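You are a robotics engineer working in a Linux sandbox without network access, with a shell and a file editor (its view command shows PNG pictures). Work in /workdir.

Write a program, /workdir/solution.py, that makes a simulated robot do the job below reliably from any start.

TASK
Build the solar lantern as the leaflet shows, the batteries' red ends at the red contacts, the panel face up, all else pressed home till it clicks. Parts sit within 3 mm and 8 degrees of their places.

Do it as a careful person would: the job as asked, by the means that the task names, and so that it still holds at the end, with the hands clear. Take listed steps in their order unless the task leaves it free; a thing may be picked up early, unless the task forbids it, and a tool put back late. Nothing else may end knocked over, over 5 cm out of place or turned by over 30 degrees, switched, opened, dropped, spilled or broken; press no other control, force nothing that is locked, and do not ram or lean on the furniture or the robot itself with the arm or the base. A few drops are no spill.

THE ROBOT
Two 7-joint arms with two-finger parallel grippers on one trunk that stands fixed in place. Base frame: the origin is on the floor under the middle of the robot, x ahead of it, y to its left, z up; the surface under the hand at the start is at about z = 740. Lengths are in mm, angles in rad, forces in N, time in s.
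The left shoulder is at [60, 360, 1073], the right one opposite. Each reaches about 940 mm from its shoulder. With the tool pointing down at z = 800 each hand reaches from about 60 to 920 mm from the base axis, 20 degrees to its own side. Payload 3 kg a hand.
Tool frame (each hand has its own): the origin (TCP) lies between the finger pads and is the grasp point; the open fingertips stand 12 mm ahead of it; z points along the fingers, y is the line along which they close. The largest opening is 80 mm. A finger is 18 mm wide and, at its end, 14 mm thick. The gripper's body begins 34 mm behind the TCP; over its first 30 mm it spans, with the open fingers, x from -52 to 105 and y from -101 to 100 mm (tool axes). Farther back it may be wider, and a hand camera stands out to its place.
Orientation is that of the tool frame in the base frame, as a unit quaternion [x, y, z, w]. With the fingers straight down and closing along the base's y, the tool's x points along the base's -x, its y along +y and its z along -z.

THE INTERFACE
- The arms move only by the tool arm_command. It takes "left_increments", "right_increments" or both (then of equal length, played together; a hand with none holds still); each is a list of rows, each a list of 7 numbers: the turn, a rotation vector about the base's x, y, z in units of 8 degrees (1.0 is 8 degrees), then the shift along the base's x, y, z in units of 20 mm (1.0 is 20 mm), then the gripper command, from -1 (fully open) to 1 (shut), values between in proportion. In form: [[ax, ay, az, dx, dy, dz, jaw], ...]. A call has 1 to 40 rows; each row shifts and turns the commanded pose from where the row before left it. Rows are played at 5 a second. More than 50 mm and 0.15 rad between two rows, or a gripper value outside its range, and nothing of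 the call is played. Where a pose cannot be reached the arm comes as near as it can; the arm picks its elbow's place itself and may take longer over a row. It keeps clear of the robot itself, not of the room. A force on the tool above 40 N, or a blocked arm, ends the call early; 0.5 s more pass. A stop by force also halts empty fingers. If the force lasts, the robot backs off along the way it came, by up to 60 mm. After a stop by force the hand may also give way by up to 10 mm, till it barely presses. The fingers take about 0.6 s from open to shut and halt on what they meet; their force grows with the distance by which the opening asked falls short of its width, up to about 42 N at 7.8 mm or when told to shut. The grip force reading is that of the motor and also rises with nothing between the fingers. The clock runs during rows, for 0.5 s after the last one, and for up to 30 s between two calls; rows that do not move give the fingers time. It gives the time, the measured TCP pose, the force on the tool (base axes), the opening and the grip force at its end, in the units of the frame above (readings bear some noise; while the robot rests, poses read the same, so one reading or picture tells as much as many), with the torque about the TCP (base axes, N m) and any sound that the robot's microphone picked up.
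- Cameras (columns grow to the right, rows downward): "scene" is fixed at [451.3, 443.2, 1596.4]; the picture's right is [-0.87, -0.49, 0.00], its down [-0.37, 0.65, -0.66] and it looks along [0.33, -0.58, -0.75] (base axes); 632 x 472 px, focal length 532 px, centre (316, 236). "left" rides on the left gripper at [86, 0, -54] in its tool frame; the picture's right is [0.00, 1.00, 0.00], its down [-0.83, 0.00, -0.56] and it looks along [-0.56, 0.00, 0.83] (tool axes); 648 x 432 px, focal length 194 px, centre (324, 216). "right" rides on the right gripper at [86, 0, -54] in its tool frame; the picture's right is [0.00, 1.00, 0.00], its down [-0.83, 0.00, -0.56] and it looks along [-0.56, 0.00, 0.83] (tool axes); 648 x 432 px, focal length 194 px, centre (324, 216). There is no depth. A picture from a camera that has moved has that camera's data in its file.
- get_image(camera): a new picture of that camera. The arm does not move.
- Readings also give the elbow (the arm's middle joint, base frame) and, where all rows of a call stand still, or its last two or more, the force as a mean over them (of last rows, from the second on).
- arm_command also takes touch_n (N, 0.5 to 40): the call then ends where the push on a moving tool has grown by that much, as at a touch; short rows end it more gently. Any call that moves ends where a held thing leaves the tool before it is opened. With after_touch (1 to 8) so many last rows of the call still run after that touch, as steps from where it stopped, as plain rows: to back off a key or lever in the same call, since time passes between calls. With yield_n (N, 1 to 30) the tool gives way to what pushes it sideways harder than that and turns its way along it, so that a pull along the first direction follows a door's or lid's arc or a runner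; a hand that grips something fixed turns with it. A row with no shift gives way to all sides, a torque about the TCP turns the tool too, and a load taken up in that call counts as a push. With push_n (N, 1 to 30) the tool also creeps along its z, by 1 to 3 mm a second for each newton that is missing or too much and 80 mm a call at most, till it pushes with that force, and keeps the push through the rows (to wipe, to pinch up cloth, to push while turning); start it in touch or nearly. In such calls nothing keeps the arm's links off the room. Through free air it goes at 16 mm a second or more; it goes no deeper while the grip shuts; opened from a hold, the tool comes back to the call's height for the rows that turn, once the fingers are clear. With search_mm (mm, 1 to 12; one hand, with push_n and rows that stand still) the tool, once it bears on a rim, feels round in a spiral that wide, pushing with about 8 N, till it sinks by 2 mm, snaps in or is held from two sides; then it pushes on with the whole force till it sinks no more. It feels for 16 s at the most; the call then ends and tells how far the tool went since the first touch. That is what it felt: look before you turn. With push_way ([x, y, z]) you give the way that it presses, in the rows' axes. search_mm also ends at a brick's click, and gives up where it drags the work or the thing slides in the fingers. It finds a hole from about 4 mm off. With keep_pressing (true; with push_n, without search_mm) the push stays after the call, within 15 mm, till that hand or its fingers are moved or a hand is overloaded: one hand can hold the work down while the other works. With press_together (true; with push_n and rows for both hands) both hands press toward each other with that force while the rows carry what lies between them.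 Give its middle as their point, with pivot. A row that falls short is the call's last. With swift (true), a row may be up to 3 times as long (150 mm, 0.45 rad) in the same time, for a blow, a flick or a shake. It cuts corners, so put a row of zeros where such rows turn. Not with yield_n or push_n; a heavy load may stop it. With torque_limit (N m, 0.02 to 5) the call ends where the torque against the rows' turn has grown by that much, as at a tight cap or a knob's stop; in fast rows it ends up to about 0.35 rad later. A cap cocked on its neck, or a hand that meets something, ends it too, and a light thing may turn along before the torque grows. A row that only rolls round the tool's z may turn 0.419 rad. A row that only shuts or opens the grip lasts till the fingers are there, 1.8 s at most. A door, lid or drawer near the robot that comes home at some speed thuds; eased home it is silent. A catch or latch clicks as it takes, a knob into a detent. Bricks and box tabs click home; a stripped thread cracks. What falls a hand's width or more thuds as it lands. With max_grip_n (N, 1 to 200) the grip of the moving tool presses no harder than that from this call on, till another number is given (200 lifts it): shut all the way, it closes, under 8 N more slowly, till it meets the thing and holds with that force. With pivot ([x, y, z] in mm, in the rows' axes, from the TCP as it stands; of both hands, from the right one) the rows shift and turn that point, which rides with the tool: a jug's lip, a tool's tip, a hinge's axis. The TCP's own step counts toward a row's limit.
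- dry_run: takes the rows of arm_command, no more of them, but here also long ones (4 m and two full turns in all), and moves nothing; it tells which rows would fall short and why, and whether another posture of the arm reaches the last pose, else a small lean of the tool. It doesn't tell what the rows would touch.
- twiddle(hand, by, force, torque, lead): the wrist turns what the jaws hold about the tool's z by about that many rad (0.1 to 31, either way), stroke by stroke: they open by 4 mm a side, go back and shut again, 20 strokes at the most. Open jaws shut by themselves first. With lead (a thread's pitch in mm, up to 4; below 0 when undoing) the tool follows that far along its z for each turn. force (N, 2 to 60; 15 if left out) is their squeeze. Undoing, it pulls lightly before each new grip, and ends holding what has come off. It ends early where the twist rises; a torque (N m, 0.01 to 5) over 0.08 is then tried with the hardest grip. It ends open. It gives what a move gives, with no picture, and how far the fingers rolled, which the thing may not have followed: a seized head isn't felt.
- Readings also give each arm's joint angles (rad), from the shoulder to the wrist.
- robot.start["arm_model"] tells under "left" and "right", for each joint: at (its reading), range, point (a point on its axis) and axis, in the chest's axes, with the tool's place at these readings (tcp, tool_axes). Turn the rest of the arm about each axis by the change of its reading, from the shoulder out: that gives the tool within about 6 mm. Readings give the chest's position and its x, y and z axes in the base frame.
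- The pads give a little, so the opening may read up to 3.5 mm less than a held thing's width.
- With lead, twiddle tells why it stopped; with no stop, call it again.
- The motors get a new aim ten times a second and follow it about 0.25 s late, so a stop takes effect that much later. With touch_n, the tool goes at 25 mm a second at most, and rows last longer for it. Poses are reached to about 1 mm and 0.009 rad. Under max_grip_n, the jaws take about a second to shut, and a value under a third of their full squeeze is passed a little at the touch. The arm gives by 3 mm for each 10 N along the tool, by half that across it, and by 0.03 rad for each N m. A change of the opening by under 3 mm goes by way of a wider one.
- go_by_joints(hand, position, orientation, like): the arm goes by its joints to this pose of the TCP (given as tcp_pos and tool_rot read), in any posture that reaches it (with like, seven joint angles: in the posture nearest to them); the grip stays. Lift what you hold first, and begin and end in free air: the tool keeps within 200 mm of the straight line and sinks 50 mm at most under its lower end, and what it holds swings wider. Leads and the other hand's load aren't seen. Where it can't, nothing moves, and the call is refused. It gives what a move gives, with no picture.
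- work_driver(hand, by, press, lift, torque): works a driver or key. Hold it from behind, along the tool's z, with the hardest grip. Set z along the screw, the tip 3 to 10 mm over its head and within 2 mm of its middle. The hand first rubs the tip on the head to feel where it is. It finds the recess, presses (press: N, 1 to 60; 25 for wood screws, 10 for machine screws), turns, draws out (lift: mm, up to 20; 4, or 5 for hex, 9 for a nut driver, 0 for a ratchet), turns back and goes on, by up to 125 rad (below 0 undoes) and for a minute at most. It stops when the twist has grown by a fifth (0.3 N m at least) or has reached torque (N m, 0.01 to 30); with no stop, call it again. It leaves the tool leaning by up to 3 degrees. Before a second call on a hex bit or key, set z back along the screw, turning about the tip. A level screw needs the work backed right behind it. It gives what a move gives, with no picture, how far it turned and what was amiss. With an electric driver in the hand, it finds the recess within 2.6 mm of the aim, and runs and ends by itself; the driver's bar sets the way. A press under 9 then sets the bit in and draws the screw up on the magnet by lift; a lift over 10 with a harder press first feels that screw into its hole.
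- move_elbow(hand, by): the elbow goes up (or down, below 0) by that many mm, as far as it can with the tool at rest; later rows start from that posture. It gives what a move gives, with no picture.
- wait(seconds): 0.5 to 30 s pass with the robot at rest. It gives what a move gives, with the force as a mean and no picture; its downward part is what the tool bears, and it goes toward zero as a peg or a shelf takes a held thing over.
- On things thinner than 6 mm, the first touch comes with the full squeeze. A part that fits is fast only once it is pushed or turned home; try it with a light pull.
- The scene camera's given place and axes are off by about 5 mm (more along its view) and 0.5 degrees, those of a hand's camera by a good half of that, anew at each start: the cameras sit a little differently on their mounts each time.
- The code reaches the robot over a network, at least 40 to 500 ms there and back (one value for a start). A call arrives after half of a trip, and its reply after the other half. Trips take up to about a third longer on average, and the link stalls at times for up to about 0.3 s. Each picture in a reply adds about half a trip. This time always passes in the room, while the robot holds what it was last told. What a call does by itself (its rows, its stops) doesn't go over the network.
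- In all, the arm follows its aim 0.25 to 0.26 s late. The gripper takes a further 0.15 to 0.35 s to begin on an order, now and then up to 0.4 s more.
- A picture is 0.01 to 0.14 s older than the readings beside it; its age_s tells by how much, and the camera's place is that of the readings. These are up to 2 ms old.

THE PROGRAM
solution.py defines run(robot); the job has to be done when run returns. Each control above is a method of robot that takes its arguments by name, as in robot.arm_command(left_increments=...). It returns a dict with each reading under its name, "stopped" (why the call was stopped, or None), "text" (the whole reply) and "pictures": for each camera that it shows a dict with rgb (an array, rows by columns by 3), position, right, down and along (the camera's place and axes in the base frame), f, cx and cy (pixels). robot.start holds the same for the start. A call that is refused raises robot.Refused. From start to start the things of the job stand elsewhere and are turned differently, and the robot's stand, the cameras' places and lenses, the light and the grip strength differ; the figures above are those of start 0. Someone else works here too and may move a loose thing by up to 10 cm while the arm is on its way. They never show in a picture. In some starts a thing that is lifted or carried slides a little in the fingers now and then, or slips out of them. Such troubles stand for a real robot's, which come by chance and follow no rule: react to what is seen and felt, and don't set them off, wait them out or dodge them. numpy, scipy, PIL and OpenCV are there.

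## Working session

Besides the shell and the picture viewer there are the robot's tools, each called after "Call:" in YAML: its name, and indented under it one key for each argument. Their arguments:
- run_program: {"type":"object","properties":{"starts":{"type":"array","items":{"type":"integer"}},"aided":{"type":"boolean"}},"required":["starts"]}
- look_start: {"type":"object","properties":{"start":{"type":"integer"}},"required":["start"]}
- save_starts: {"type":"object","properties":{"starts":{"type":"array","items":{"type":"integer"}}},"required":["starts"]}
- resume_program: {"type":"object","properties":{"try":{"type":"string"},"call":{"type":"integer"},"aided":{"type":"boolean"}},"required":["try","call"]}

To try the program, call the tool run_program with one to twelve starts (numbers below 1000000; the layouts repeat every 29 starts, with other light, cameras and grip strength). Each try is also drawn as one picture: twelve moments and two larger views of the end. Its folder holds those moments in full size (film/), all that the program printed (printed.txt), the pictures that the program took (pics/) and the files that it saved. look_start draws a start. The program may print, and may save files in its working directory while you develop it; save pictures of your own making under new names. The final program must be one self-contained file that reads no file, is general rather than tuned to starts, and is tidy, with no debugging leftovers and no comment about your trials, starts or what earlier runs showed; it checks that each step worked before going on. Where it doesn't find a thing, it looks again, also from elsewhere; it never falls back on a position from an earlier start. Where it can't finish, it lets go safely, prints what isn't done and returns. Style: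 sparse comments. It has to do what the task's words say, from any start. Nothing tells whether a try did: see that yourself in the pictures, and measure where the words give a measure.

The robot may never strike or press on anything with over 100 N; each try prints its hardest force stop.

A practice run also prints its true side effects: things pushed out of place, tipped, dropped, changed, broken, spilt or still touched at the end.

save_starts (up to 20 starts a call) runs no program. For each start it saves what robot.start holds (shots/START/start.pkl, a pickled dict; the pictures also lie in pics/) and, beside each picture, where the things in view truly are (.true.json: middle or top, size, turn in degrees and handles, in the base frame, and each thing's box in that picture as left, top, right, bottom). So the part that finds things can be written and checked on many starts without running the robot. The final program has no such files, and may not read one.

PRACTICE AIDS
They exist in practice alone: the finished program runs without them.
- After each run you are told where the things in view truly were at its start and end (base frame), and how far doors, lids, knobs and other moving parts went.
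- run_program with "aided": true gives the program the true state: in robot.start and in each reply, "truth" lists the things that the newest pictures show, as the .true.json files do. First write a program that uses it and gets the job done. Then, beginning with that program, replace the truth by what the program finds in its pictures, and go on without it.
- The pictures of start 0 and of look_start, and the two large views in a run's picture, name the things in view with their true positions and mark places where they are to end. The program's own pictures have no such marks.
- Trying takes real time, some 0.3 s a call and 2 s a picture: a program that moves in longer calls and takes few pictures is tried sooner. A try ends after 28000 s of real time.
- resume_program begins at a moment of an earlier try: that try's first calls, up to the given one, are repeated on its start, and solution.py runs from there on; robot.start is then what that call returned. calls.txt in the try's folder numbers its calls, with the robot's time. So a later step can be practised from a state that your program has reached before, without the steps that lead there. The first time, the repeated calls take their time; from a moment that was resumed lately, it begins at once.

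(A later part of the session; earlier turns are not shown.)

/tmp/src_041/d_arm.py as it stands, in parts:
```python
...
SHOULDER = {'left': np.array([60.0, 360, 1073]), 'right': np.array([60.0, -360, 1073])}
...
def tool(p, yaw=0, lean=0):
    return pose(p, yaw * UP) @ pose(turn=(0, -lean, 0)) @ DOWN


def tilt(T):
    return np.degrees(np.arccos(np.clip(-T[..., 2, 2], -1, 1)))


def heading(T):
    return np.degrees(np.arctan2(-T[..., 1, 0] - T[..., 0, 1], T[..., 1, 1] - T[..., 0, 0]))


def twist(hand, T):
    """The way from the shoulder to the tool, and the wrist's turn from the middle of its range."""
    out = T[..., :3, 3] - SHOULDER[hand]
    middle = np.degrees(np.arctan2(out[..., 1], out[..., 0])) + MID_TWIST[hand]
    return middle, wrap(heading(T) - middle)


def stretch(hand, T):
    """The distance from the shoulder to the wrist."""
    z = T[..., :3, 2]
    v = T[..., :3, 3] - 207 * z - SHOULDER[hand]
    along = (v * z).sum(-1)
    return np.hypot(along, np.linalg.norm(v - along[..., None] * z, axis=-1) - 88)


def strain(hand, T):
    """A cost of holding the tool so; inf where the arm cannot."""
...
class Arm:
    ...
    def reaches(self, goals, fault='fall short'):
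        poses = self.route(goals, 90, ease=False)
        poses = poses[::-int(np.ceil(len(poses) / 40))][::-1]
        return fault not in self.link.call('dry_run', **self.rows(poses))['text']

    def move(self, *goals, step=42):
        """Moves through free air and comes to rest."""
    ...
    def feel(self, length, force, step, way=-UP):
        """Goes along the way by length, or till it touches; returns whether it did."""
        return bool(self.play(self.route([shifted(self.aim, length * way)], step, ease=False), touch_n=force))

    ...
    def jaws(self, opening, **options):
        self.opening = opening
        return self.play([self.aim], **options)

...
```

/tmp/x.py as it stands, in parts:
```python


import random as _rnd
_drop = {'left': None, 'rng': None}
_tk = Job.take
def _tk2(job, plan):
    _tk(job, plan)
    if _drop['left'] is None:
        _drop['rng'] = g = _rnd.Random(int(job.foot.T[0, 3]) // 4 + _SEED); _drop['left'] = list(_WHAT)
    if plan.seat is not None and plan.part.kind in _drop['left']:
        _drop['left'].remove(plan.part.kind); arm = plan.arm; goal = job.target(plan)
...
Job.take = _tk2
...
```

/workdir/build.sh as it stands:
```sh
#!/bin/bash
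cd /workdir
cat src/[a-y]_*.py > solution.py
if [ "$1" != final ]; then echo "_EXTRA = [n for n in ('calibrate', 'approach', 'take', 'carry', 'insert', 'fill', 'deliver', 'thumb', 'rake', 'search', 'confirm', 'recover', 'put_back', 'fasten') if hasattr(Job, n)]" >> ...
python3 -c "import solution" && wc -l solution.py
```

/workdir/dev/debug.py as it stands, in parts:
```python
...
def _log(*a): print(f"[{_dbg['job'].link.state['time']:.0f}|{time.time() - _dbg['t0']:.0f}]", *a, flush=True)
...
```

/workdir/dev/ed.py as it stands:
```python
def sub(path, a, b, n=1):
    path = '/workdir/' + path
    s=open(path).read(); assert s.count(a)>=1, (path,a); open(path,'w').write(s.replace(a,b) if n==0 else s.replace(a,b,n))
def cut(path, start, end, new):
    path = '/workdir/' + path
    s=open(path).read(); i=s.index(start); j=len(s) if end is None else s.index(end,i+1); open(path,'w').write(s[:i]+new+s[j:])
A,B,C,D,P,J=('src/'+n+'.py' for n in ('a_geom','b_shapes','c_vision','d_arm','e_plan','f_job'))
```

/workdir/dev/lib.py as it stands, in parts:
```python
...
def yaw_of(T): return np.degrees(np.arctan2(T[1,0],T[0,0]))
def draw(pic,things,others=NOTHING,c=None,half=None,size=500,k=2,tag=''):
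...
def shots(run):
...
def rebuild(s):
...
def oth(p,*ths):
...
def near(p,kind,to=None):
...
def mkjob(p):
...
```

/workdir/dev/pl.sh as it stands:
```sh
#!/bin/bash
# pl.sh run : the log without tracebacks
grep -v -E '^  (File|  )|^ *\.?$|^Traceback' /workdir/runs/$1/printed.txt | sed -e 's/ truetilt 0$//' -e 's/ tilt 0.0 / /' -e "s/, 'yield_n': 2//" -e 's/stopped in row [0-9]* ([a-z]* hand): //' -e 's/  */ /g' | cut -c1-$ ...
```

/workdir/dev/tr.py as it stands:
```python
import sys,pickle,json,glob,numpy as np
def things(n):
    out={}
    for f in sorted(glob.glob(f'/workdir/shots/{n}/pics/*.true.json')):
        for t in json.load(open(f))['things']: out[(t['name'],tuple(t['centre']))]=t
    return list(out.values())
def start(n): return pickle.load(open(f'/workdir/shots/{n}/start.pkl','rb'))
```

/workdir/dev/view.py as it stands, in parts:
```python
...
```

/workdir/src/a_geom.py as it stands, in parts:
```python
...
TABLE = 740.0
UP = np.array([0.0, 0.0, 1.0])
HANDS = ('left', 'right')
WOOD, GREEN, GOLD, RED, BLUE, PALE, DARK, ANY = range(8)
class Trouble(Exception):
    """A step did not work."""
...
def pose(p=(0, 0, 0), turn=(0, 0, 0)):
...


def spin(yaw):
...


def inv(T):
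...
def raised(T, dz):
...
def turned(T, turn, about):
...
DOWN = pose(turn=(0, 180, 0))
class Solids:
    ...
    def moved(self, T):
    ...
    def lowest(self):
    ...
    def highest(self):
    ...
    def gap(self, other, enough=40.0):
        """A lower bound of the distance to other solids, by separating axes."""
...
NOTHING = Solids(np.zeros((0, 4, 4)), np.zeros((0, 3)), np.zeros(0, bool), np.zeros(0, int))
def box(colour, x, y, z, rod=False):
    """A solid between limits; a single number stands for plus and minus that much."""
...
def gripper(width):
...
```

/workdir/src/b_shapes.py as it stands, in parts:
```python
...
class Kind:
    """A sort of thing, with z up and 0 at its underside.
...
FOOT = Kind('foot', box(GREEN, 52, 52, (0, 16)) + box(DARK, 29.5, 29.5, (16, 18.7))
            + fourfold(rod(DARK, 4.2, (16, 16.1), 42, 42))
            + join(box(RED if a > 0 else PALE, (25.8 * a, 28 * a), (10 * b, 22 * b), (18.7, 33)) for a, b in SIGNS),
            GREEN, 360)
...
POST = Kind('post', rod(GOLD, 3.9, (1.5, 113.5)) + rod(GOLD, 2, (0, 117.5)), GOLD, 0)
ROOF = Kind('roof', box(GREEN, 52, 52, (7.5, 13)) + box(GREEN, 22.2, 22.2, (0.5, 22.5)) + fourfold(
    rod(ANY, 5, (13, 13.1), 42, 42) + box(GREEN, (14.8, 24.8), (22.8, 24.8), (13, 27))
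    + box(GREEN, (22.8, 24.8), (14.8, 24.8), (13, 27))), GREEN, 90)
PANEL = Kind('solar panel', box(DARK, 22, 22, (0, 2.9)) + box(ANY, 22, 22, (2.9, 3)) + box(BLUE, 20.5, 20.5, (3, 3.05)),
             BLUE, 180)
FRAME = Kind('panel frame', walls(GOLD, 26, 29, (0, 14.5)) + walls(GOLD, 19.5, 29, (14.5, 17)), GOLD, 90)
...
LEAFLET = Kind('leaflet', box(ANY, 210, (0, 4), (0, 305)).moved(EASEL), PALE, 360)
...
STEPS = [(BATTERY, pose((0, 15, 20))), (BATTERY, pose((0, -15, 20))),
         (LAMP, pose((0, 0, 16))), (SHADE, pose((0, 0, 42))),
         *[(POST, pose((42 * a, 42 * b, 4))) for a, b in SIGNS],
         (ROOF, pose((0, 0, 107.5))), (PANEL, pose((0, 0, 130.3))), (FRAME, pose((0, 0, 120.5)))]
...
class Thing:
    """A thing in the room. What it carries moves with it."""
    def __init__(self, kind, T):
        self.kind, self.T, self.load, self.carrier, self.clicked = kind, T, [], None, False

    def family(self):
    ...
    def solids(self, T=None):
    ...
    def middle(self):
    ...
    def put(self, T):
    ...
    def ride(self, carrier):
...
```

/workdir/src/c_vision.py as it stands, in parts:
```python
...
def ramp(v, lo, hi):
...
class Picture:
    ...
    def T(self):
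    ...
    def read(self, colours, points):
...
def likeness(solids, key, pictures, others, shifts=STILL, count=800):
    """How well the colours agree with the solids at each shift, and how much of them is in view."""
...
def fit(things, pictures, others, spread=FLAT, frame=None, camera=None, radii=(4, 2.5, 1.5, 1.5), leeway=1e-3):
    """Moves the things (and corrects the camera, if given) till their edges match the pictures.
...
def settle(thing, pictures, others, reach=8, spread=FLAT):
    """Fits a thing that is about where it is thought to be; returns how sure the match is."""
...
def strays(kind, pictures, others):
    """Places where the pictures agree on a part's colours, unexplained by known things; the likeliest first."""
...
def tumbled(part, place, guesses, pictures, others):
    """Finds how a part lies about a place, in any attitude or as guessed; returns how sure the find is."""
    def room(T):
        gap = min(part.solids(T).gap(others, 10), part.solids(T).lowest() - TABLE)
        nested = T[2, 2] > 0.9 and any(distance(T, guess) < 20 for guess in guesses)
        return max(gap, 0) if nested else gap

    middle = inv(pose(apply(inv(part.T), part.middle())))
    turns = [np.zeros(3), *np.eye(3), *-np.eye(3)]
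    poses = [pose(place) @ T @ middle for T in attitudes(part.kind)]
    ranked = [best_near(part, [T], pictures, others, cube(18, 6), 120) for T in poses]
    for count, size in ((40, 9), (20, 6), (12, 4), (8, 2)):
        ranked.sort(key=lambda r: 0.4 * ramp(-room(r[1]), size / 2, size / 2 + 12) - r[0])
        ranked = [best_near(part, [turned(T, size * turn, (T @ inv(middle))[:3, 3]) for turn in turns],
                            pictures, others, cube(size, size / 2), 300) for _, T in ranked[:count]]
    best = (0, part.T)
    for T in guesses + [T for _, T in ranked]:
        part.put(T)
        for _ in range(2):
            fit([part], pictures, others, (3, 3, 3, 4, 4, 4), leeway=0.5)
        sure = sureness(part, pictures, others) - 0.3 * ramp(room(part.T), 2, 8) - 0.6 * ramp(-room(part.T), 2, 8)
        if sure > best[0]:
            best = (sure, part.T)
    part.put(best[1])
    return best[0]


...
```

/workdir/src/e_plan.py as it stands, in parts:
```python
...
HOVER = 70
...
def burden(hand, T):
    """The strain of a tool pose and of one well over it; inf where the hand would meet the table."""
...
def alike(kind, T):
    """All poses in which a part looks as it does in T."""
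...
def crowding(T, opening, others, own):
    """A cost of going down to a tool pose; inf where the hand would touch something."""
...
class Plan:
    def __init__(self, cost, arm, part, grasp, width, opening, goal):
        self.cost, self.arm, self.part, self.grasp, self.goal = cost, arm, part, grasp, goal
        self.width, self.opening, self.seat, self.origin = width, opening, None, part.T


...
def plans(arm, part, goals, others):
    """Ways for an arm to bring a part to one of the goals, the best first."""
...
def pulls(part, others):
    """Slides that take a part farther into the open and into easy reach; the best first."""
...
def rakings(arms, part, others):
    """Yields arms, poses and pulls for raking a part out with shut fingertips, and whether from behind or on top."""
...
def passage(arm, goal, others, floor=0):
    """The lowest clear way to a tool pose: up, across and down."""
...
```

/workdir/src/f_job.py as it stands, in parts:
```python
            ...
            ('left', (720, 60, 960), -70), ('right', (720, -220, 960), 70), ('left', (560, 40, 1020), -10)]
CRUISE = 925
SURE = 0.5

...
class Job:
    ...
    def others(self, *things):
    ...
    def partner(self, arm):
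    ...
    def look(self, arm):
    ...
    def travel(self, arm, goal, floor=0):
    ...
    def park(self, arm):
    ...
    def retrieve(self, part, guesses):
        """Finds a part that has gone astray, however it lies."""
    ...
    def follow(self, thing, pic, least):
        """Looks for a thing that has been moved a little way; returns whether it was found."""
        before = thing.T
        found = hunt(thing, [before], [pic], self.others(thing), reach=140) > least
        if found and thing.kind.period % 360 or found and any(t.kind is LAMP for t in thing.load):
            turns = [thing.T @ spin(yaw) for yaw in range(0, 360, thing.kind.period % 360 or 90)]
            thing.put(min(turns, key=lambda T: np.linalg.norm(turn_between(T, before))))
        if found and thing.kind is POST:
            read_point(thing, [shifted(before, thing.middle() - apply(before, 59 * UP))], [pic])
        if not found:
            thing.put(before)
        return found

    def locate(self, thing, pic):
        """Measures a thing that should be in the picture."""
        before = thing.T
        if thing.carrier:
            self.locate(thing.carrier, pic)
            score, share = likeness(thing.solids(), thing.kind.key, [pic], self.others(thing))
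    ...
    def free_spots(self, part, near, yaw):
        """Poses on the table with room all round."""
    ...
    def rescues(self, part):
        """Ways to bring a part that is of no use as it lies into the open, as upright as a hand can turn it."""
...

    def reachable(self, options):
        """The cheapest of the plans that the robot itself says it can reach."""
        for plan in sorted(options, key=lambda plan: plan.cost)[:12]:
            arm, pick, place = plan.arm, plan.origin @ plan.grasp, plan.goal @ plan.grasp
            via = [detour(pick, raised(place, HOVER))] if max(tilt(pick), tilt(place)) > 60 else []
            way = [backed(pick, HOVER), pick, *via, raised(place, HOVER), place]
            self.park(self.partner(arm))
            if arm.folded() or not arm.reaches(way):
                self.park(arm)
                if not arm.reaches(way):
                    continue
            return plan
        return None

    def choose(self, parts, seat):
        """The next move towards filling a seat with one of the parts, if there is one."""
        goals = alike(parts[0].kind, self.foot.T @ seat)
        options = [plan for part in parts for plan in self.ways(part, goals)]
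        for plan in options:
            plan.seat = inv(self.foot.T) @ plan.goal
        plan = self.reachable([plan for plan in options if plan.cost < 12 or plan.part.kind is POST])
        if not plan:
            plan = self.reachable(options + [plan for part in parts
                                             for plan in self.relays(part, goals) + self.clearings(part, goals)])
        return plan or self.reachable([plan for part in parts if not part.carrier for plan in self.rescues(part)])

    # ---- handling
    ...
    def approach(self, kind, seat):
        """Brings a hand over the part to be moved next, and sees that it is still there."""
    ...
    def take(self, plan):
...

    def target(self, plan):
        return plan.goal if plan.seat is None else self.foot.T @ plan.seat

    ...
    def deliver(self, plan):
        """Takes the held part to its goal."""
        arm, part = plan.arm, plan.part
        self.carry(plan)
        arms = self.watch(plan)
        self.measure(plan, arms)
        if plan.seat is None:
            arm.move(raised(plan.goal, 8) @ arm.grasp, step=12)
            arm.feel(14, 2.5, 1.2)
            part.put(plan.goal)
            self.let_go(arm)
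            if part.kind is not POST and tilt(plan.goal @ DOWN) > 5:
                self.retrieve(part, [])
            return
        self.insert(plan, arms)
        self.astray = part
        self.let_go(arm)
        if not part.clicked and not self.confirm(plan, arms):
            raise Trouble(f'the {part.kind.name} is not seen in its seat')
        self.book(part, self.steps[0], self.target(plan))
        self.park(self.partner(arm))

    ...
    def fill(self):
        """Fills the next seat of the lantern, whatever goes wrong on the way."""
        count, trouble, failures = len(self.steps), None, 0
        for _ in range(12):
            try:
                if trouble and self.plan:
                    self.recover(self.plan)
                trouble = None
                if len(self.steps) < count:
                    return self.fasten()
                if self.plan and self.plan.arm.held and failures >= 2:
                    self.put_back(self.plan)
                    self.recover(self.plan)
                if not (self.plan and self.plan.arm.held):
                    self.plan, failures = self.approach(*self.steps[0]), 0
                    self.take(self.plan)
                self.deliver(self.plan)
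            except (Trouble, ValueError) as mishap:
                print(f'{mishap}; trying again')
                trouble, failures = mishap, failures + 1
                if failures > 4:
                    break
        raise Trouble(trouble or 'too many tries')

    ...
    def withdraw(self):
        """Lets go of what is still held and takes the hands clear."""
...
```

View /tmp/o.png

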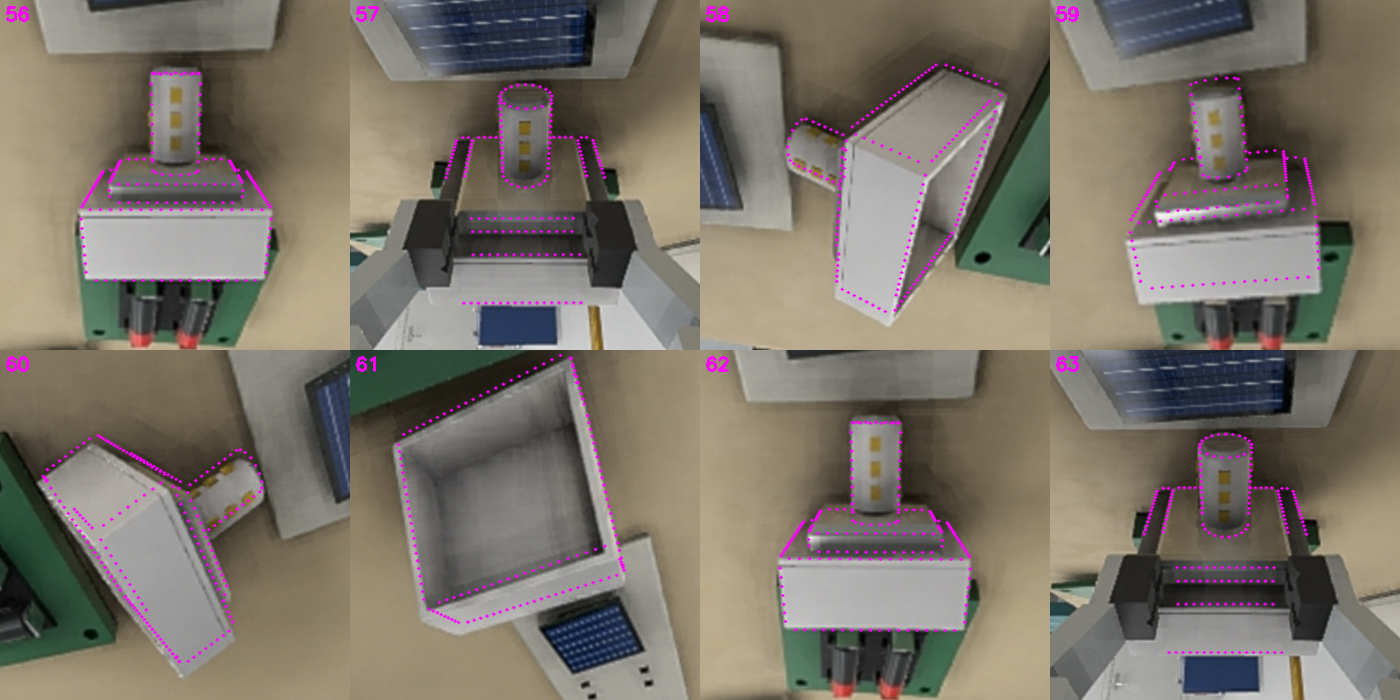

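```bash
cd /workdir && export OMP_NUM_THREADS=1; cat > /tmp/v.py <<'EOF'
exec(open('/workdir/dev/lib.py').read())
ims=[]
for run in ('042_start7','042_start18'):
    S=shots(run)
    R=[i for i,s in enumerate(S) if s['tag'].endswith('retrieve')][-4:]
    pl=rebuild(S[-1]); post=[t for t in pl.things if t.kind is POST and abs(t.T[2,2])<0.5][0]
    print(run,R,post.T, post.middle(), [ (t.kind.name,t.T[:3,3]) for t in pl.things if t.kind in (LEAFLET,FOOT)])
    job=mkjob(pl); o=job.others(post)
    print('pulls',pulls(post,o)[:8])
    t=time.time(); print('rakings',len(list(itertools.islice(rakings(job.arms,post,o),8))),time.time()-t)
    print([stretch(h,tool(post.middle())) for h in HANDS])
    for i in R:
        p=rebuild(S[i]); ims.append(draw(p,[post],o,post.middle(),130,350,tag=str(i)))
cv2.imwrite('/tmp/o.png',np.vstack([np.hstack(ims[:4]),np.hstack(ims[4:8])])[...,::-1])
EOF
python3 /tmp/v.py
```

```text
042_start7 [63, 64, 65, 66] [[  -0.     -1.      0.03  818.87]
 [  -0.      0.03    1.   -154.  ]
 [  -1.     -0.     -0.    760.36]
 [   0.      0.      0.      1.  ]] [820.56 -95.9  760.16] [('leaflet', array([ 937., -231.,  740.])), ('foot', array([ 771.06, -115.65,  740.01]))]
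pulls [array([ 18.12, -67.61,   0.  ]), array([ 35.  , -60.62,   0.  ]), array([  0., 110.,   0.]), array([ -0., -70.,   0.]), array([ 17.5 , -30.31,   0.  ]), array([ 24.75, -24.75,   0.  ]), array([ -9.06, -33.81,   0.  ]), array([  9.06, -33.81,   0.  ])]
rakings 0 0.8880467414855957
[np.float64(805.7153168150865), np.float64(724.8769627787067)]
042_start18 [68, 69, 70, 71] [[  0.    -0.95  -0.33 896.49]
 [ -0.    -0.33   0.95 -97.61]
 [ -1.    -0.    -0.   743.9 ]
 [  0.     0.     0.     1.  ]] [877.49 -42.68 743.9 ] [('leaflet', array([962., -82., 740.])), ('foot', array([707.74, -74.06, 740.02]))]
pulls [array([-77.78,  77.78,   0.  ]), array([-55.  ,  95.26,   0.  ]), array([-95.26,  55.  ,   0.  ]), array([-49.5,  49.5,   0. ]), array([-24.75, -24.75,   0.  ]), array([-35.  , -60.62,   0.  ]), array([-49.5, -49.5,   0. ]), array([-30.31, -17.5 ,   0.  ])]
rakings 0 0.46590757369995117
[np.float64(832.2941976304129), np.float64(798.3109430568875)]
```

View /tmp/o.png

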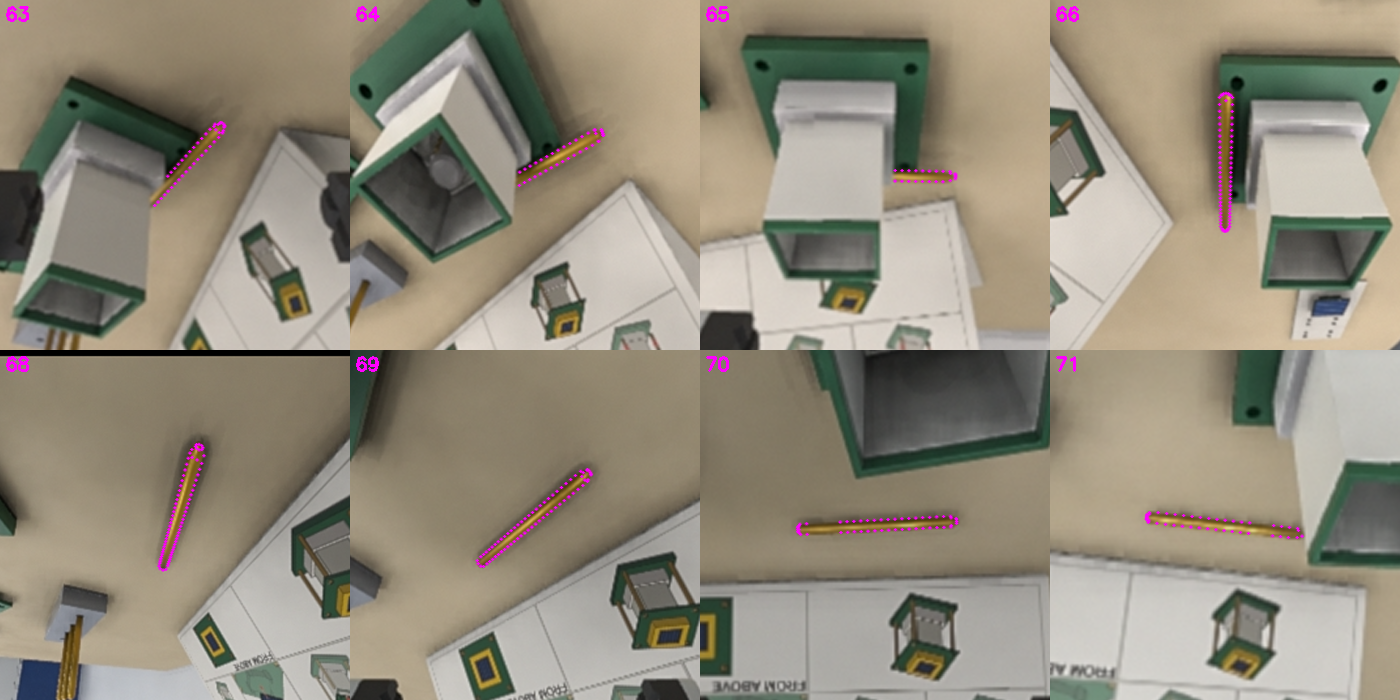

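```bash
cd /workdir && export OMP_NUM_THREADS=1; dev/pl.sh 042_start13 200 | grep -A14 'DEVDROP solar' ; cat > /tmp/v.py <<'EOF'
exec(open('/workdir/dev/lib.py').read())
ims=[]
S=shots('042_start13')
I=[i for i,s in enumerate(S) if s['call']>545 and s['tag'].endswith('retrieve')]
print(I)
I=[i for i in I if rebuild(S[i]).things[0] and [t for t in rebuild(S[i]).things if t.kind is ROOF][0].carrier][4:]
print(I)
for i in I[:8]:
    p=rebuild(S[i]); pv=Thing(PANEL,pose((626,-16,743),(0,0,78))@pose(turn=(180,0,0)))
    ims.append(draw(p,[],NOTHING,pv.middle(),90,350,tag=str(i)))
cv2.imwrite('/tmp/o.png',np.vstack([np.hstack(ims[:4]),np.hstack(ims[4:8])])[...,::-1])
EOF
python3 /tmp/v.py
```

```text
[1198|1198] DEVDROP solar panel 8 11 [604.6 -94.7 932.6]
the solar panel slipped out; trying again
[1247|1227] UNFOLD right [-0.141, -0.41, -0.175, 2.656, -0.087, 0.894, -0.244]
[1273|1263] tumbled 0.39 pic 135 from [631.1 -34.4 755.3] solar panel at [621. -43.5 764.7] yaw 61.0 tilt 103.4 ERR [ -5. -27.5 23.7] yaw -17.0 truetilt 180
[1273|1263] hunt 0.00 solar panel at [621. -43.5 764.7] yaw 61.0 tilt 103.4 ERR [ -5. -27.5 23.7] yaw -17.0 truetilt 180
[1273|1277] tumbled 0.29 pic 135 from [647.6 -99.5 766.8] solar panel at [602.1 -96.5 869.5] yaw -100.9 tilt 0.8 ERR [-23.9 -80.5 128.5] yaw 1.1 truetilt 180
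[1273|1277] hunt 0.00 solar panel at [602.1 -96.5 869.5] yaw -100.9 tilt 0.8 ERR [-23.9 -80.5 128.5] yaw 1.1 truetilt 180
[1310|1293] UNFOLD left [-0.072, -0.456, -0.093, 2.7, -0.054, 0.897, -0.12]
[1335|1324] tumbled 0.33 pic 139 from [647.8 -83.6 769.4] solar panel at [602.4 -96.6 869.4] yaw -101.5 tilt 0.6 ERR [-23.6 -80.6 128.4] yaw 0.5 truetilt 180
[1335|1324] hunt 0.00 solar panel at [602.4 -96.6 869.4] yaw -101.5 tilt 0.6 ERR [-23.6 -80.6 128.4] yaw 0.5 truetilt 180
[1428|1409] tumbled 0.32 pic 149 from [628.6 -38.6 755.4] solar panel at [601.9 -96.3 869.6] yaw -101.2 tilt 2.1 ERR [-24.1 -80.3 128.6] yaw 0.8 truetilt 180
[1428|1409] hunt 0.00 solar panel at [601.9 -96.3 869.6] yaw -101.2 tilt 2.1 ERR [-24.1 -80.3 128.6] yaw 0.8 truetilt 180
[1473|1454] tumbled 0.43 pic 153 from [652.3 -85.4 765.8] solar panel at [659.8 -86.1 767.7] yaw 34.6 tilt 96.8 ERR [ 33.8 -70.1 26.7] yaw -43.4 truetilt 180
[1473|1454] hunt 0.00 solar panel at [659.8 -86.1 767.7] yaw 34.6 tilt 96.8 ERR [ 33.8 -70.1 26.7] yaw -43.4 truetilt 180
[1523|1502] tumbled 0.33 pic 157 from [621.7 -45.3 757.2] solar panel at [621.1 -49.3 778.2] yaw -18.7 tilt 121.4 ERR [ -4.9 -33.3 37.2] yaw 83.3 truetilt 180
[128, 129, 130, 131, 132, 133, 134, 135, 136, 137, 138, 139, 140, 141, 142, 143, 144, 145, 146, 147, 148, 149, 150, 151, 152, 153, 154, 155, 156, 157, 158, 159, 160, 161, 162, 163, 164, 165, 166, 167, 168, 169, 170, 171, 172, 173, 174, 175, 176, 177, 178, 179, 180, 181, 182, 183, 184, 185, 186, 187]
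[132, 133, 134, 135, 136, 137, 138, 139, 140, 141, 142, 143, 144, 145, 146, 147, 148, 149, 150, 151, 152, 153, 154, 155, 156, 157, 158, 159, 160, 161, 162, 163, 164, 165, 166, 167, 168, 169, 170, 171, 172, 173, 174, 175, 176, 177, 178, 179, 180, 181, 182, 183, 184, 185, 186, 187]
```

View /tmp/o.png

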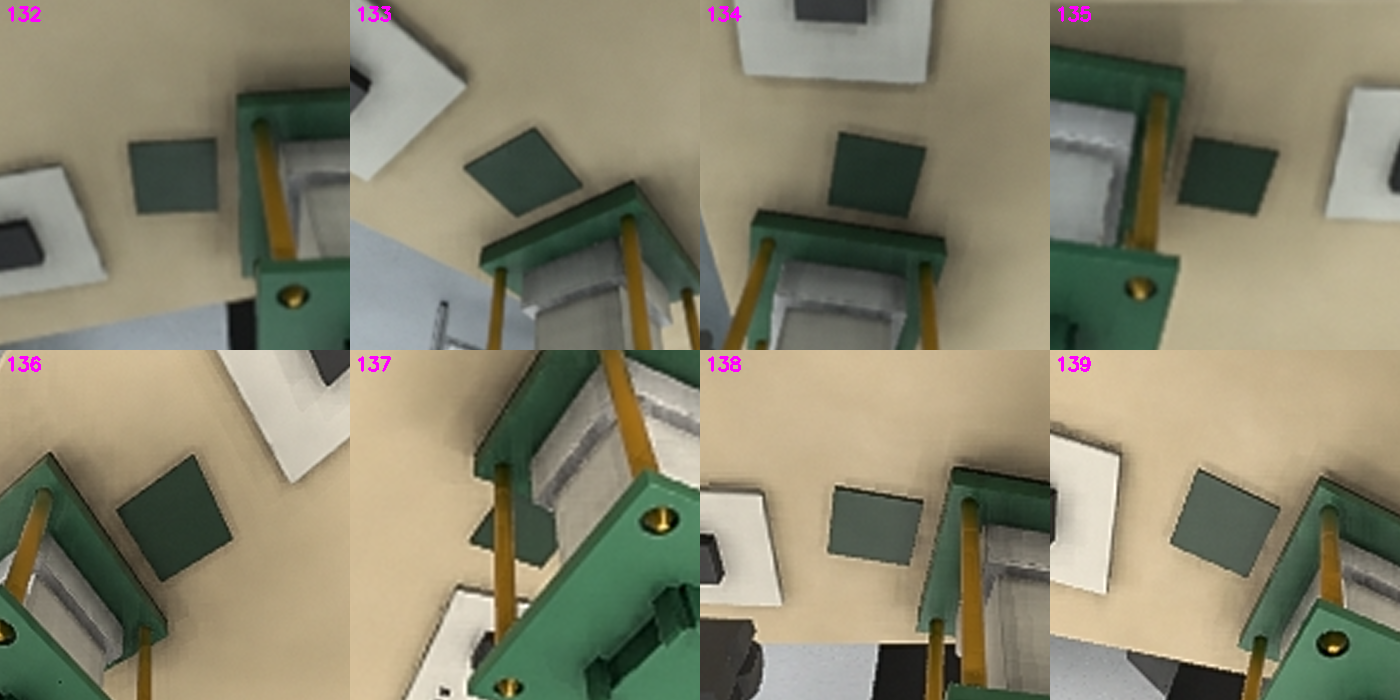

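```bash
cd /workdir && cp -r src /tmp/src_042 && cat > /tmp/e.py <<'EOF'
exec(open('/workdir/dev/ed.py').read())
sub(B, """PANEL = Kind('solar panel', box(DARK, 22, 22, (0, 2.9)) + box(ANY, 22, 22, (2.9, 3)) + box(BLUE, 20.5, 20.5, (3, 3.05)),
             BLUE, 180)""", """PANEL = Kind('solar panel', box(GREEN, 21.9, 21.9, (-0.05, 0)) + box(DARK, 22, 22, (0, 2.9))
             + box(ANY, 22, 22, (2.9, 3)) + box(BLUE, 20.5, 20.5, (3, 3.05)), BLUE, 180)""")
sub(B, """        self.kind, self.T, self.load, self.carrier, self.clicked = kind, T, [], None, False
""", """        self.kind, self.T, self.load, self.carrier = kind, T, [], None
        self.clicked = self.faint = False
""")
sub(C, """- 0.6 * ramp(-room(part.T), 2, 8)
""", """- 0.6 * ramp(-room(part.T), 2, 8)
        if part.kind is PANEL and part.T[2, 2] < 0 and part.solids().lowest() > TABLE + 12:
            sure -= 0.5  # its back looks just like the lantern's green
""")
sub(J, """        before = thing.T
        if thing.carrier:
            self.locate(thing.carrier, pic)
            score, share = likeness(thing.solids(), thing.kind.key, [pic], self.others(thing))
            if score[0] > SURE or share < 0.2:
                return
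        elif settle(thing, [pic], self.others(thing)) > SURE:
            return
        else:
            thing.put(before)
            if self.follow(thing, pic, SURE):
                return
        if thing.kind.bites:
            self.retrieve(thing, [before])
        else:
""", """        before, middle = thing.T, thing.middle()
        if thing.carrier:
            self.locate(thing.carrier, pic)
            score, share = likeness(thing.solids(), thing.kind.key, [pic], self.others(thing))
            if score[0] > SURE or share < 0.2:
                return
        else:
            sure = settle(thing, [pic], self.others(thing))
            if sure > SURE:
                return
            thing.put(before)
            if thing.faint and sure > SURE / 3 or self.follow(thing, pic, SURE):
                return
        if thing.kind.bites:
            self.retrieve(thing, [before])
            thing.faint = np.linalg.norm(thing.middle() - middle) < 4
        else:
""")
sub(P, """        self.width, self.opening, self.seat, self.origin = width, opening, None, part.T
""", """        self.width, self.opening, self.origin = width, opening, part.T
        self.seat, self.passed = None, False
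""")
sub(J, """CRUISE = 925
""", """MEETING = (570, 0, 980)
CRUISE = 925
""")
sub(J, """    def reachable(self, options):
""", """    def offers(self, part):
        \"\"\"Ways to hold a part that lies upside down out to the other hand.\"\"\"
        found = []
        for arm, side in zip(self.arms, (90, -90)) if part.T[2, 2] < -0.7 and part.kind.period in (90, 180) else []:
            goals = [pose(MEETING, (side, 0, 0)) @ spin(roll) for roll in range(0, 360, 15)]
            found += plans(arm, part, goals, self.others(part))
        for plan in found:
            plan.passed = True
        return found

    def reachable(self, options):
""")
sub(J, """        return plan or self.reachable([plan for part in parts if not part.carrier for plan in self.rescues(part)])
""", """        plan = plan or self.reachable([plan for part in parts for plan in self.offers(part)])
        return plan or self.reachable([plan for part in parts if not part.carrier for plan in self.rescues(part)])
""")
sub(J, """    def target(self, plan):
""", """    def receive(self, arm, part):
        \"\"\"Brings a hand to the top of a part that the other holds out; returns a plan to set it down from there.\"\"\"
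        giver, others = self.partner(arm), self.others(part)
        height, depth, _, width = part.kind.bites[0]
        grasps = [tool((0, 0, height), yaw) @ pose((0, 0, -min(depth, 7))) for yaw in range(0, 360, 90)]
        goals = [T for spot in self.free_spots(part, (650, SHOULDER[arm.hand][1] / 2), 0)[:12]
                 for T in alike(part.kind, spot)]
        arm.opening = 80
        for grasp in sorted(grasps, key=lambda grasp: strain(arm.hand, part.T @ grasp)):
            T = part.T @ grasp
            if not goals or gripper(80).moved(T).gap(giver.solids()) < 3:
                continue
            way = passage(arm, T @ pose((0, 0, -HOVER)), others + giver.solids())
            if way and arm.reaches(way + [T]):
                arm.move(*way)
                arm.feel(HOVER, 3, 4, T[:3, 2])
                goal = min(goals, key=lambda G: burden(arm.hand, G @ grasp)
                           + crowding(raised(G, 4) @ grasp, 80, others, NOTHING))
                return Plan(0, arm, part, inv(part.T) @ arm.T, width, 80, goal)
        raise Trouble(f'the {arm.hand} hand cannot get at the {part.kind.name}')

    def hand_over(self, plan):
        \"\"\"Turns the held part the right way up by passing it to the other hand.\"\"\"
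        giver, taker, part = plan.arm, self.partner(plan.arm), plan.part
        self.travel(giver, plan.goal @ giver.grasp)
        onward = self.receive(taker, part)
        taker.jaws(0)
        if abs(taker.width - onward.width + 1) < 3:
            giver.held, taker.held, taker.grasp, taker.bite = None, part, onward.grasp, onward.width
            self.plan, onward.origin = onward, onward.goal
        free = self.partner(self.plan.arm)
        free.jaws(80)
        free.move(free.aim @ pose((0, 0, -HOVER)), step=10)
        self.park(free)
        if free is taker:
            raise Trouble(f'the {taker.hand} hand missed the {part.kind.name}')

    def target(self, plan):
""")
sub(J, """                    self.take(self.plan)
                self.deliver(self.plan)
""", """                    self.take(self.plan)
                if self.plan.passed:
                    self.hand_over(self.plan)
                self.deliver(self.plan)
""")
EOF
python3 /tmp/e.py
sed -i "s/'recover', 'put_back', 'fasten')/'recover', 'put_back', 'fasten', 'hand_over', 'receive')/" build.sh
cat > dev/x_flip.py <<'EOF'

def _flip(job, part):
    h = part.kind.solids.highest()
    loc = Job.locate
    job.locate(part, job.look(job.arms[0])) if False else None
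    part.ride(None)
    real = part.kind.solids
    part.kind.solids = real.moved(pose((0, 0, h), (180, 0, 0)))
    part.put(part.T @ pose((0, 0, h), (180, 0, 0)))
    try:
        job.plan = job.approach(part.kind, [s for k, s in STEPS if k is part.kind][0])
        _log('DEVPLAN', job.plan.passed, job.plan.goal)
        job.take(job.plan)
        job.hand_over(job.plan)
        _log('DEVHANDED', [(a.T[:3, 3], a.width) for a in job.arms])
        job.deliver(job.plan)
    finally:
        part.kind.solids = real
        part.put(part.T @ pose((0, 0, h), (180, 0, 0)))
_sv = Job.survey
def _sv2(job):
    _sv(job)
    for kind in _WHAT:
        part = next(t for t in job.things if t.kind is kind)
        seat = [s for k, s in STEPS if k is kind][0]
        try:
            _flip(job, part)
            job.retrieve(part, [])
            job.plan = job.approach(kind, seat)
            _log('DEVPLAN2', job.plan.passed)
            job.take(job.plan)
            job.hand_over(job.plan)
            _log('DEVHANDED2', [(a.T[:3, 3], a.width) for a in job.arms])
            job.deliver(job.plan)
            job.retrieve(part, [])
        except Trouble as e:
            _log('DEVFAIL', e); job.withdraw()
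    job.steps = []
Job.survey = _sv2
EOF
(cat dev/x_flip.py; echo "_WHAT = [PANEL, FRAME]") > /tmp/x.py; ./build.sh /tmp/x.py
export OMP_NUM_THREADS=1; cat > /tmp/v.py <<'EOF'
exec(open('/workdir/dev/lib.py').read())
S=shots('042_start13')
for I in ([132,133,134,135],[136,137,138,139]):
    P=[rebuild(S[i]) for i in I]; p=P[-1]; pv=near(p,PANEL); o=oth(p,pv)
    t=time.time(); pl=strays(PANEL,P,o); print(pl)
    for q in pl: print(tumbled(pv,q,[],P,o),pv.middle(),pv.T[2,2],yaw_of(pv.T),time.time()-t)
pv.put(pose((626,-16,743),(0,0,78))@pose(turn=(180,0,0)))
job=mkjob(p); print([ (x.cost,x.arm.hand) for x in job.offers(pv)], len(list(itertools.islice(rakings(job.arms,pv,o),8))))
pv.put(pose((680,-220,743),(0,0,78))@pose(turn=(180,0,0)))
for x in job.offers(pv): T=x.goal@x.grasp; print(x.cost,x.arm.hand,tilt(T),heading(T),twist(x.arm.hand,T), T[:3,0])
EOF
python3 /tmp/v.py
```

```text
1996 solution.py
[array([626.94, -15.26, 750.46]), array([619.09, -58.24, 779.87]), array([ 792.22, -166.92,  759.34])]
0.812505087156427 [626.02 -15.65 741.39] -0.9997202903403208 167.66172902936816 16.225517749786377
0.4064888107030798 [621.   -38.63 766.02] -0.02827205061451181 11.648103616296286 29.17733931541443
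0.0845416125258651 [ 819.23 -160.92  763.28] 0.7993356754269585 64.68900679180928 38.18491005897522
[array([628.81, -20.51, 752.49]), array([649.35, -89.29, 767.82]), array([ 795.07, -170.2 ,  756.73])]
0.7412169831557943 [625.69 -15.44 740.69] -0.9998318152841578 167.64752372777113 14.359192609786987
0.44389586859373004 [666.63 -98.01 778.67] 0.2797864456848105 -146.7216048116226 26.905224323272705
0.13435911408742807 [ 833.11 -157.94  763.92] -0.7910142796950211 -38.91781637194452 41.194904804229736
[] 8
33.286734629399945 right 90.00000000000003 59.999999999999986 (np.float64(79.4760883579527), np.float64(-19.476088357952733)) [-0.5   0.   -0.87]
33.32172307824975 right 90.00000000000003 59.99999999999999 (np.float64(79.4760883579527), np.float64(-19.476088357952705)) [-0.5   0.   -0.87]
33.68796677569251 right 90.00000000000003 135.00000000000003 (np.float64(79.4760883579527), np.float64(55.523911642047324)) [ 0.71  0.   -0.71]
33.794757774815984 right 90.00000000000003 75.00000000000003 (np.float64(79.4760883579527), np.float64(-4.476088357952676)) [-0.26  0.   -0.97]
```

```bash
cd /workdir && cat > /tmp/e.py <<'EOF'
exec(open('/workdir/dev/ed.py').read())
sub(C, """            fit([part], pictures, others, (3, 3, 3, 4, 4, 4), leeway=0.5)
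""", """            fit([part], pictures, others, (3, 3, 3, 4, 4, 4), leeway=0.5)
        flat = turned(part.T, np.degrees(np.cross(UP, part.T[:3, 2])), part.middle())
        if part.T[2, 2] < -0.995 and abs(part.solids(flat).lowest() - TABLE) < 2.5:
            part.put(raised(flat, TABLE - part.solids(flat).lowest()))
            fit([part], pictures, others)
""")
sub(J, """            if part.kind is not POST and tilt(plan.goal @ DOWN) > 5:
""", """            if part.kind is PANEL or part.kind is not POST and tilt(plan.goal @ DOWN) > 5:
""")
EOF
python3 /tmp/e.py; (cat dev/x_flip.py; echo "_WHAT = [PANEL, FRAME]") > /tmp/x.py; ./build.sh /tmp/x.py; export OMP_NUM_THREADS=1;  sed -i 's/for q in pl:/for q in pl[:1]:/' /tmp/v.py; python3 /tmp/v.py | head -4
```

```text
2000 solution.py
[array([626.94, -15.26, 750.46]), array([619.09, -58.24, 779.87]), array([ 792.22, -166.92,  759.34])]
0.8302632072386569 [625.93 -15.7  741.2 ] -0.9999999999970952 167.69185639639056 21.518678903579712
[array([628.81, -20.51, 752.49]), array([649.35, -89.29, 767.82]), array([ 795.07, -170.2 ,  756.73])]
0.7178094805805684 [625.69 -15.4  741.2 ] -0.9999999999984934 167.6730777695731 18.50073790550232
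```

Call:
run_program:
  starts: [3,12]
  aided: true

```text
start 3: the program ran to its end; ended at 695 s after 237 calls; force stops 0; side effects: none; picture: runs/043_start3/film.png
truly, at the start (base frame, mm): lantern foot middle [712.0, -67.0, 756.0], turned -97.0 degrees; lantern solar panel middle [633.0, 64.0, 756.0], turned -95.0 degrees; red-ended battery middle [642.0, 168.0, 753.0], turned -5.0 degrees; red-ended battery middle [638.0, 123.0, 753.0], turned -5.0 degrees; lamp unit middle [826.0, -57.0, 774.0], turned -79.0 degrees; opal shade middle [775.0, 173.0, 776.0], turned -111.0 degrees; corner post middle [837.0, -276.0, 804.0], turned -116.0 degrees; corner post middle [819.0, -312.0, 804.0], turned -116.0 degrees; corner post middle [801.0, -348.0, 804.0], turned -116.0 degrees; corner post middle [783.0, -384.0, 804.0], turned -116.0 degrees; lantern roof middle [676.0, -293.0, 754.0], turned -84.0 degrees; panel frame middle [585.0, -400.0, 748.0], turned -87.0 degrees; parts rest middle [637.0, 108.0, 747.0], turned -95.0 degrees; brake disc middle [230.0, -930.0, 748.0], turned 180.0 degrees; blue parts tray middle [225.0, -985.0, 745.0], turned 180.0 degrees; small solder spool middle [298.0, -1030.0, 760.0], turned 180.0 degrees
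truly, at the end (base frame, mm): 
                                                                                                                                                                                                                                                                                                                                                                                                                                                                                                                                                                                                                                                                                                                                                                                                                                                                                                                                                                                                                                                                                                                                                                                                                                                                                                                                                                                                                                                                                                                                                                                                                                                                                                                                                                                                                                                                                                                                                                                                                                                                                                                                                                                                                                                                                                                                                                                                                                                           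                                                                                                                                       .

start 12: the program ran to its end; ended at 644 s after 249 calls; force stops 0; side effects: none; picture: runs/043_start12/film.png
truly, at the start (base frame, mm): lantern foot middle [706.0, -108.0, 756.0], turned -110.0 degrees; lantern solar panel middle [597.0, 84.0, 756.0], turned -99.0 degrees; red-ended battery middle [613.0, 187.0, 753.0], turned -9.0 degrees; red-ended battery middle [606.0, 142.0, 753.0], turned -9.0 degrees; lamp unit middle [840.0, 65.0, 774.0], turned -70.0 degrees; opal shade middle [874.0, 209.0, 776.0], turned -97.0 degrees; corner post middle [855.0, -264.0, 804.0], turned -119.0 degrees; corner post middle [836.0, -299.0, 804.0], turned -119.0 degrees; corner post middle [816.0, -334.0, 804.0], turned -119.0 degrees; corner post middle [797.0, -369.0, 804.0], turned -119.0 degrees; lantern roof middle [666.0, -276.0, 754.0], turned -99.0 degrees; panel frame middle [704.0, -435.0, 748.0], turned -65.0 degrees; parts rest middle [604.0, 128.0, 747.0], turned -99.0 degrees; post holder middle [826.0, -317.0, 752.0], turned -119.0 degrees
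truly, at the end (base frame, mm): lantern foot middle [706.0, -108.0, 756.0], turned -110.0 degrees; lantern solar panel middle [735.0, 299.0, 741.0], turned 90.0 degrees; red-ended battery middle [613.0, 187.0, 753.0], turned -9.0 degrees; red-ended battery middle [606.0, 142.0, 753.0], turned -9.0 degrees; lamp unit middle [840.0, 65.0, 774.0], turned -70.0 degrees; opal shade middle [874.0, 209.0, 776.0], turned -97.0 degrees; corner post middle [855.0, -264.0, 804.0], turned -119.0 degrees; corner post middle [836.0, -299.0, 804.0], turned -119.0 degrees; corner post middle [816.0, -334.0, 804.0], turned -119.0 degrees; corner post middle [797.0, -369.0, 804.0], turned -119.0 degrees; lantern roof middle [666.0, -276.0, 754.0], turned -99.0 degrees; panel frame middle [584.0, -150.0, 748.0], turned 0.0 degrees; parts rest middle [604.0, 128.0, 747.0], turned -99.0 degrees
                                                                                                                                                                                                                                                                                                                                                                                                                                                                                                                                                                                                                                                                                                                                                                                                                                                                                                                                                                                                                                                                                                                                                                                                                                                                                                                                                                                                                                                                                                                                                                     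                                                                                                                                                                                                                                                                                                                                                                                                                                                                                                                                                                                                                                                                                                                                                                                                                                                                                                                                                                                                                             .
```

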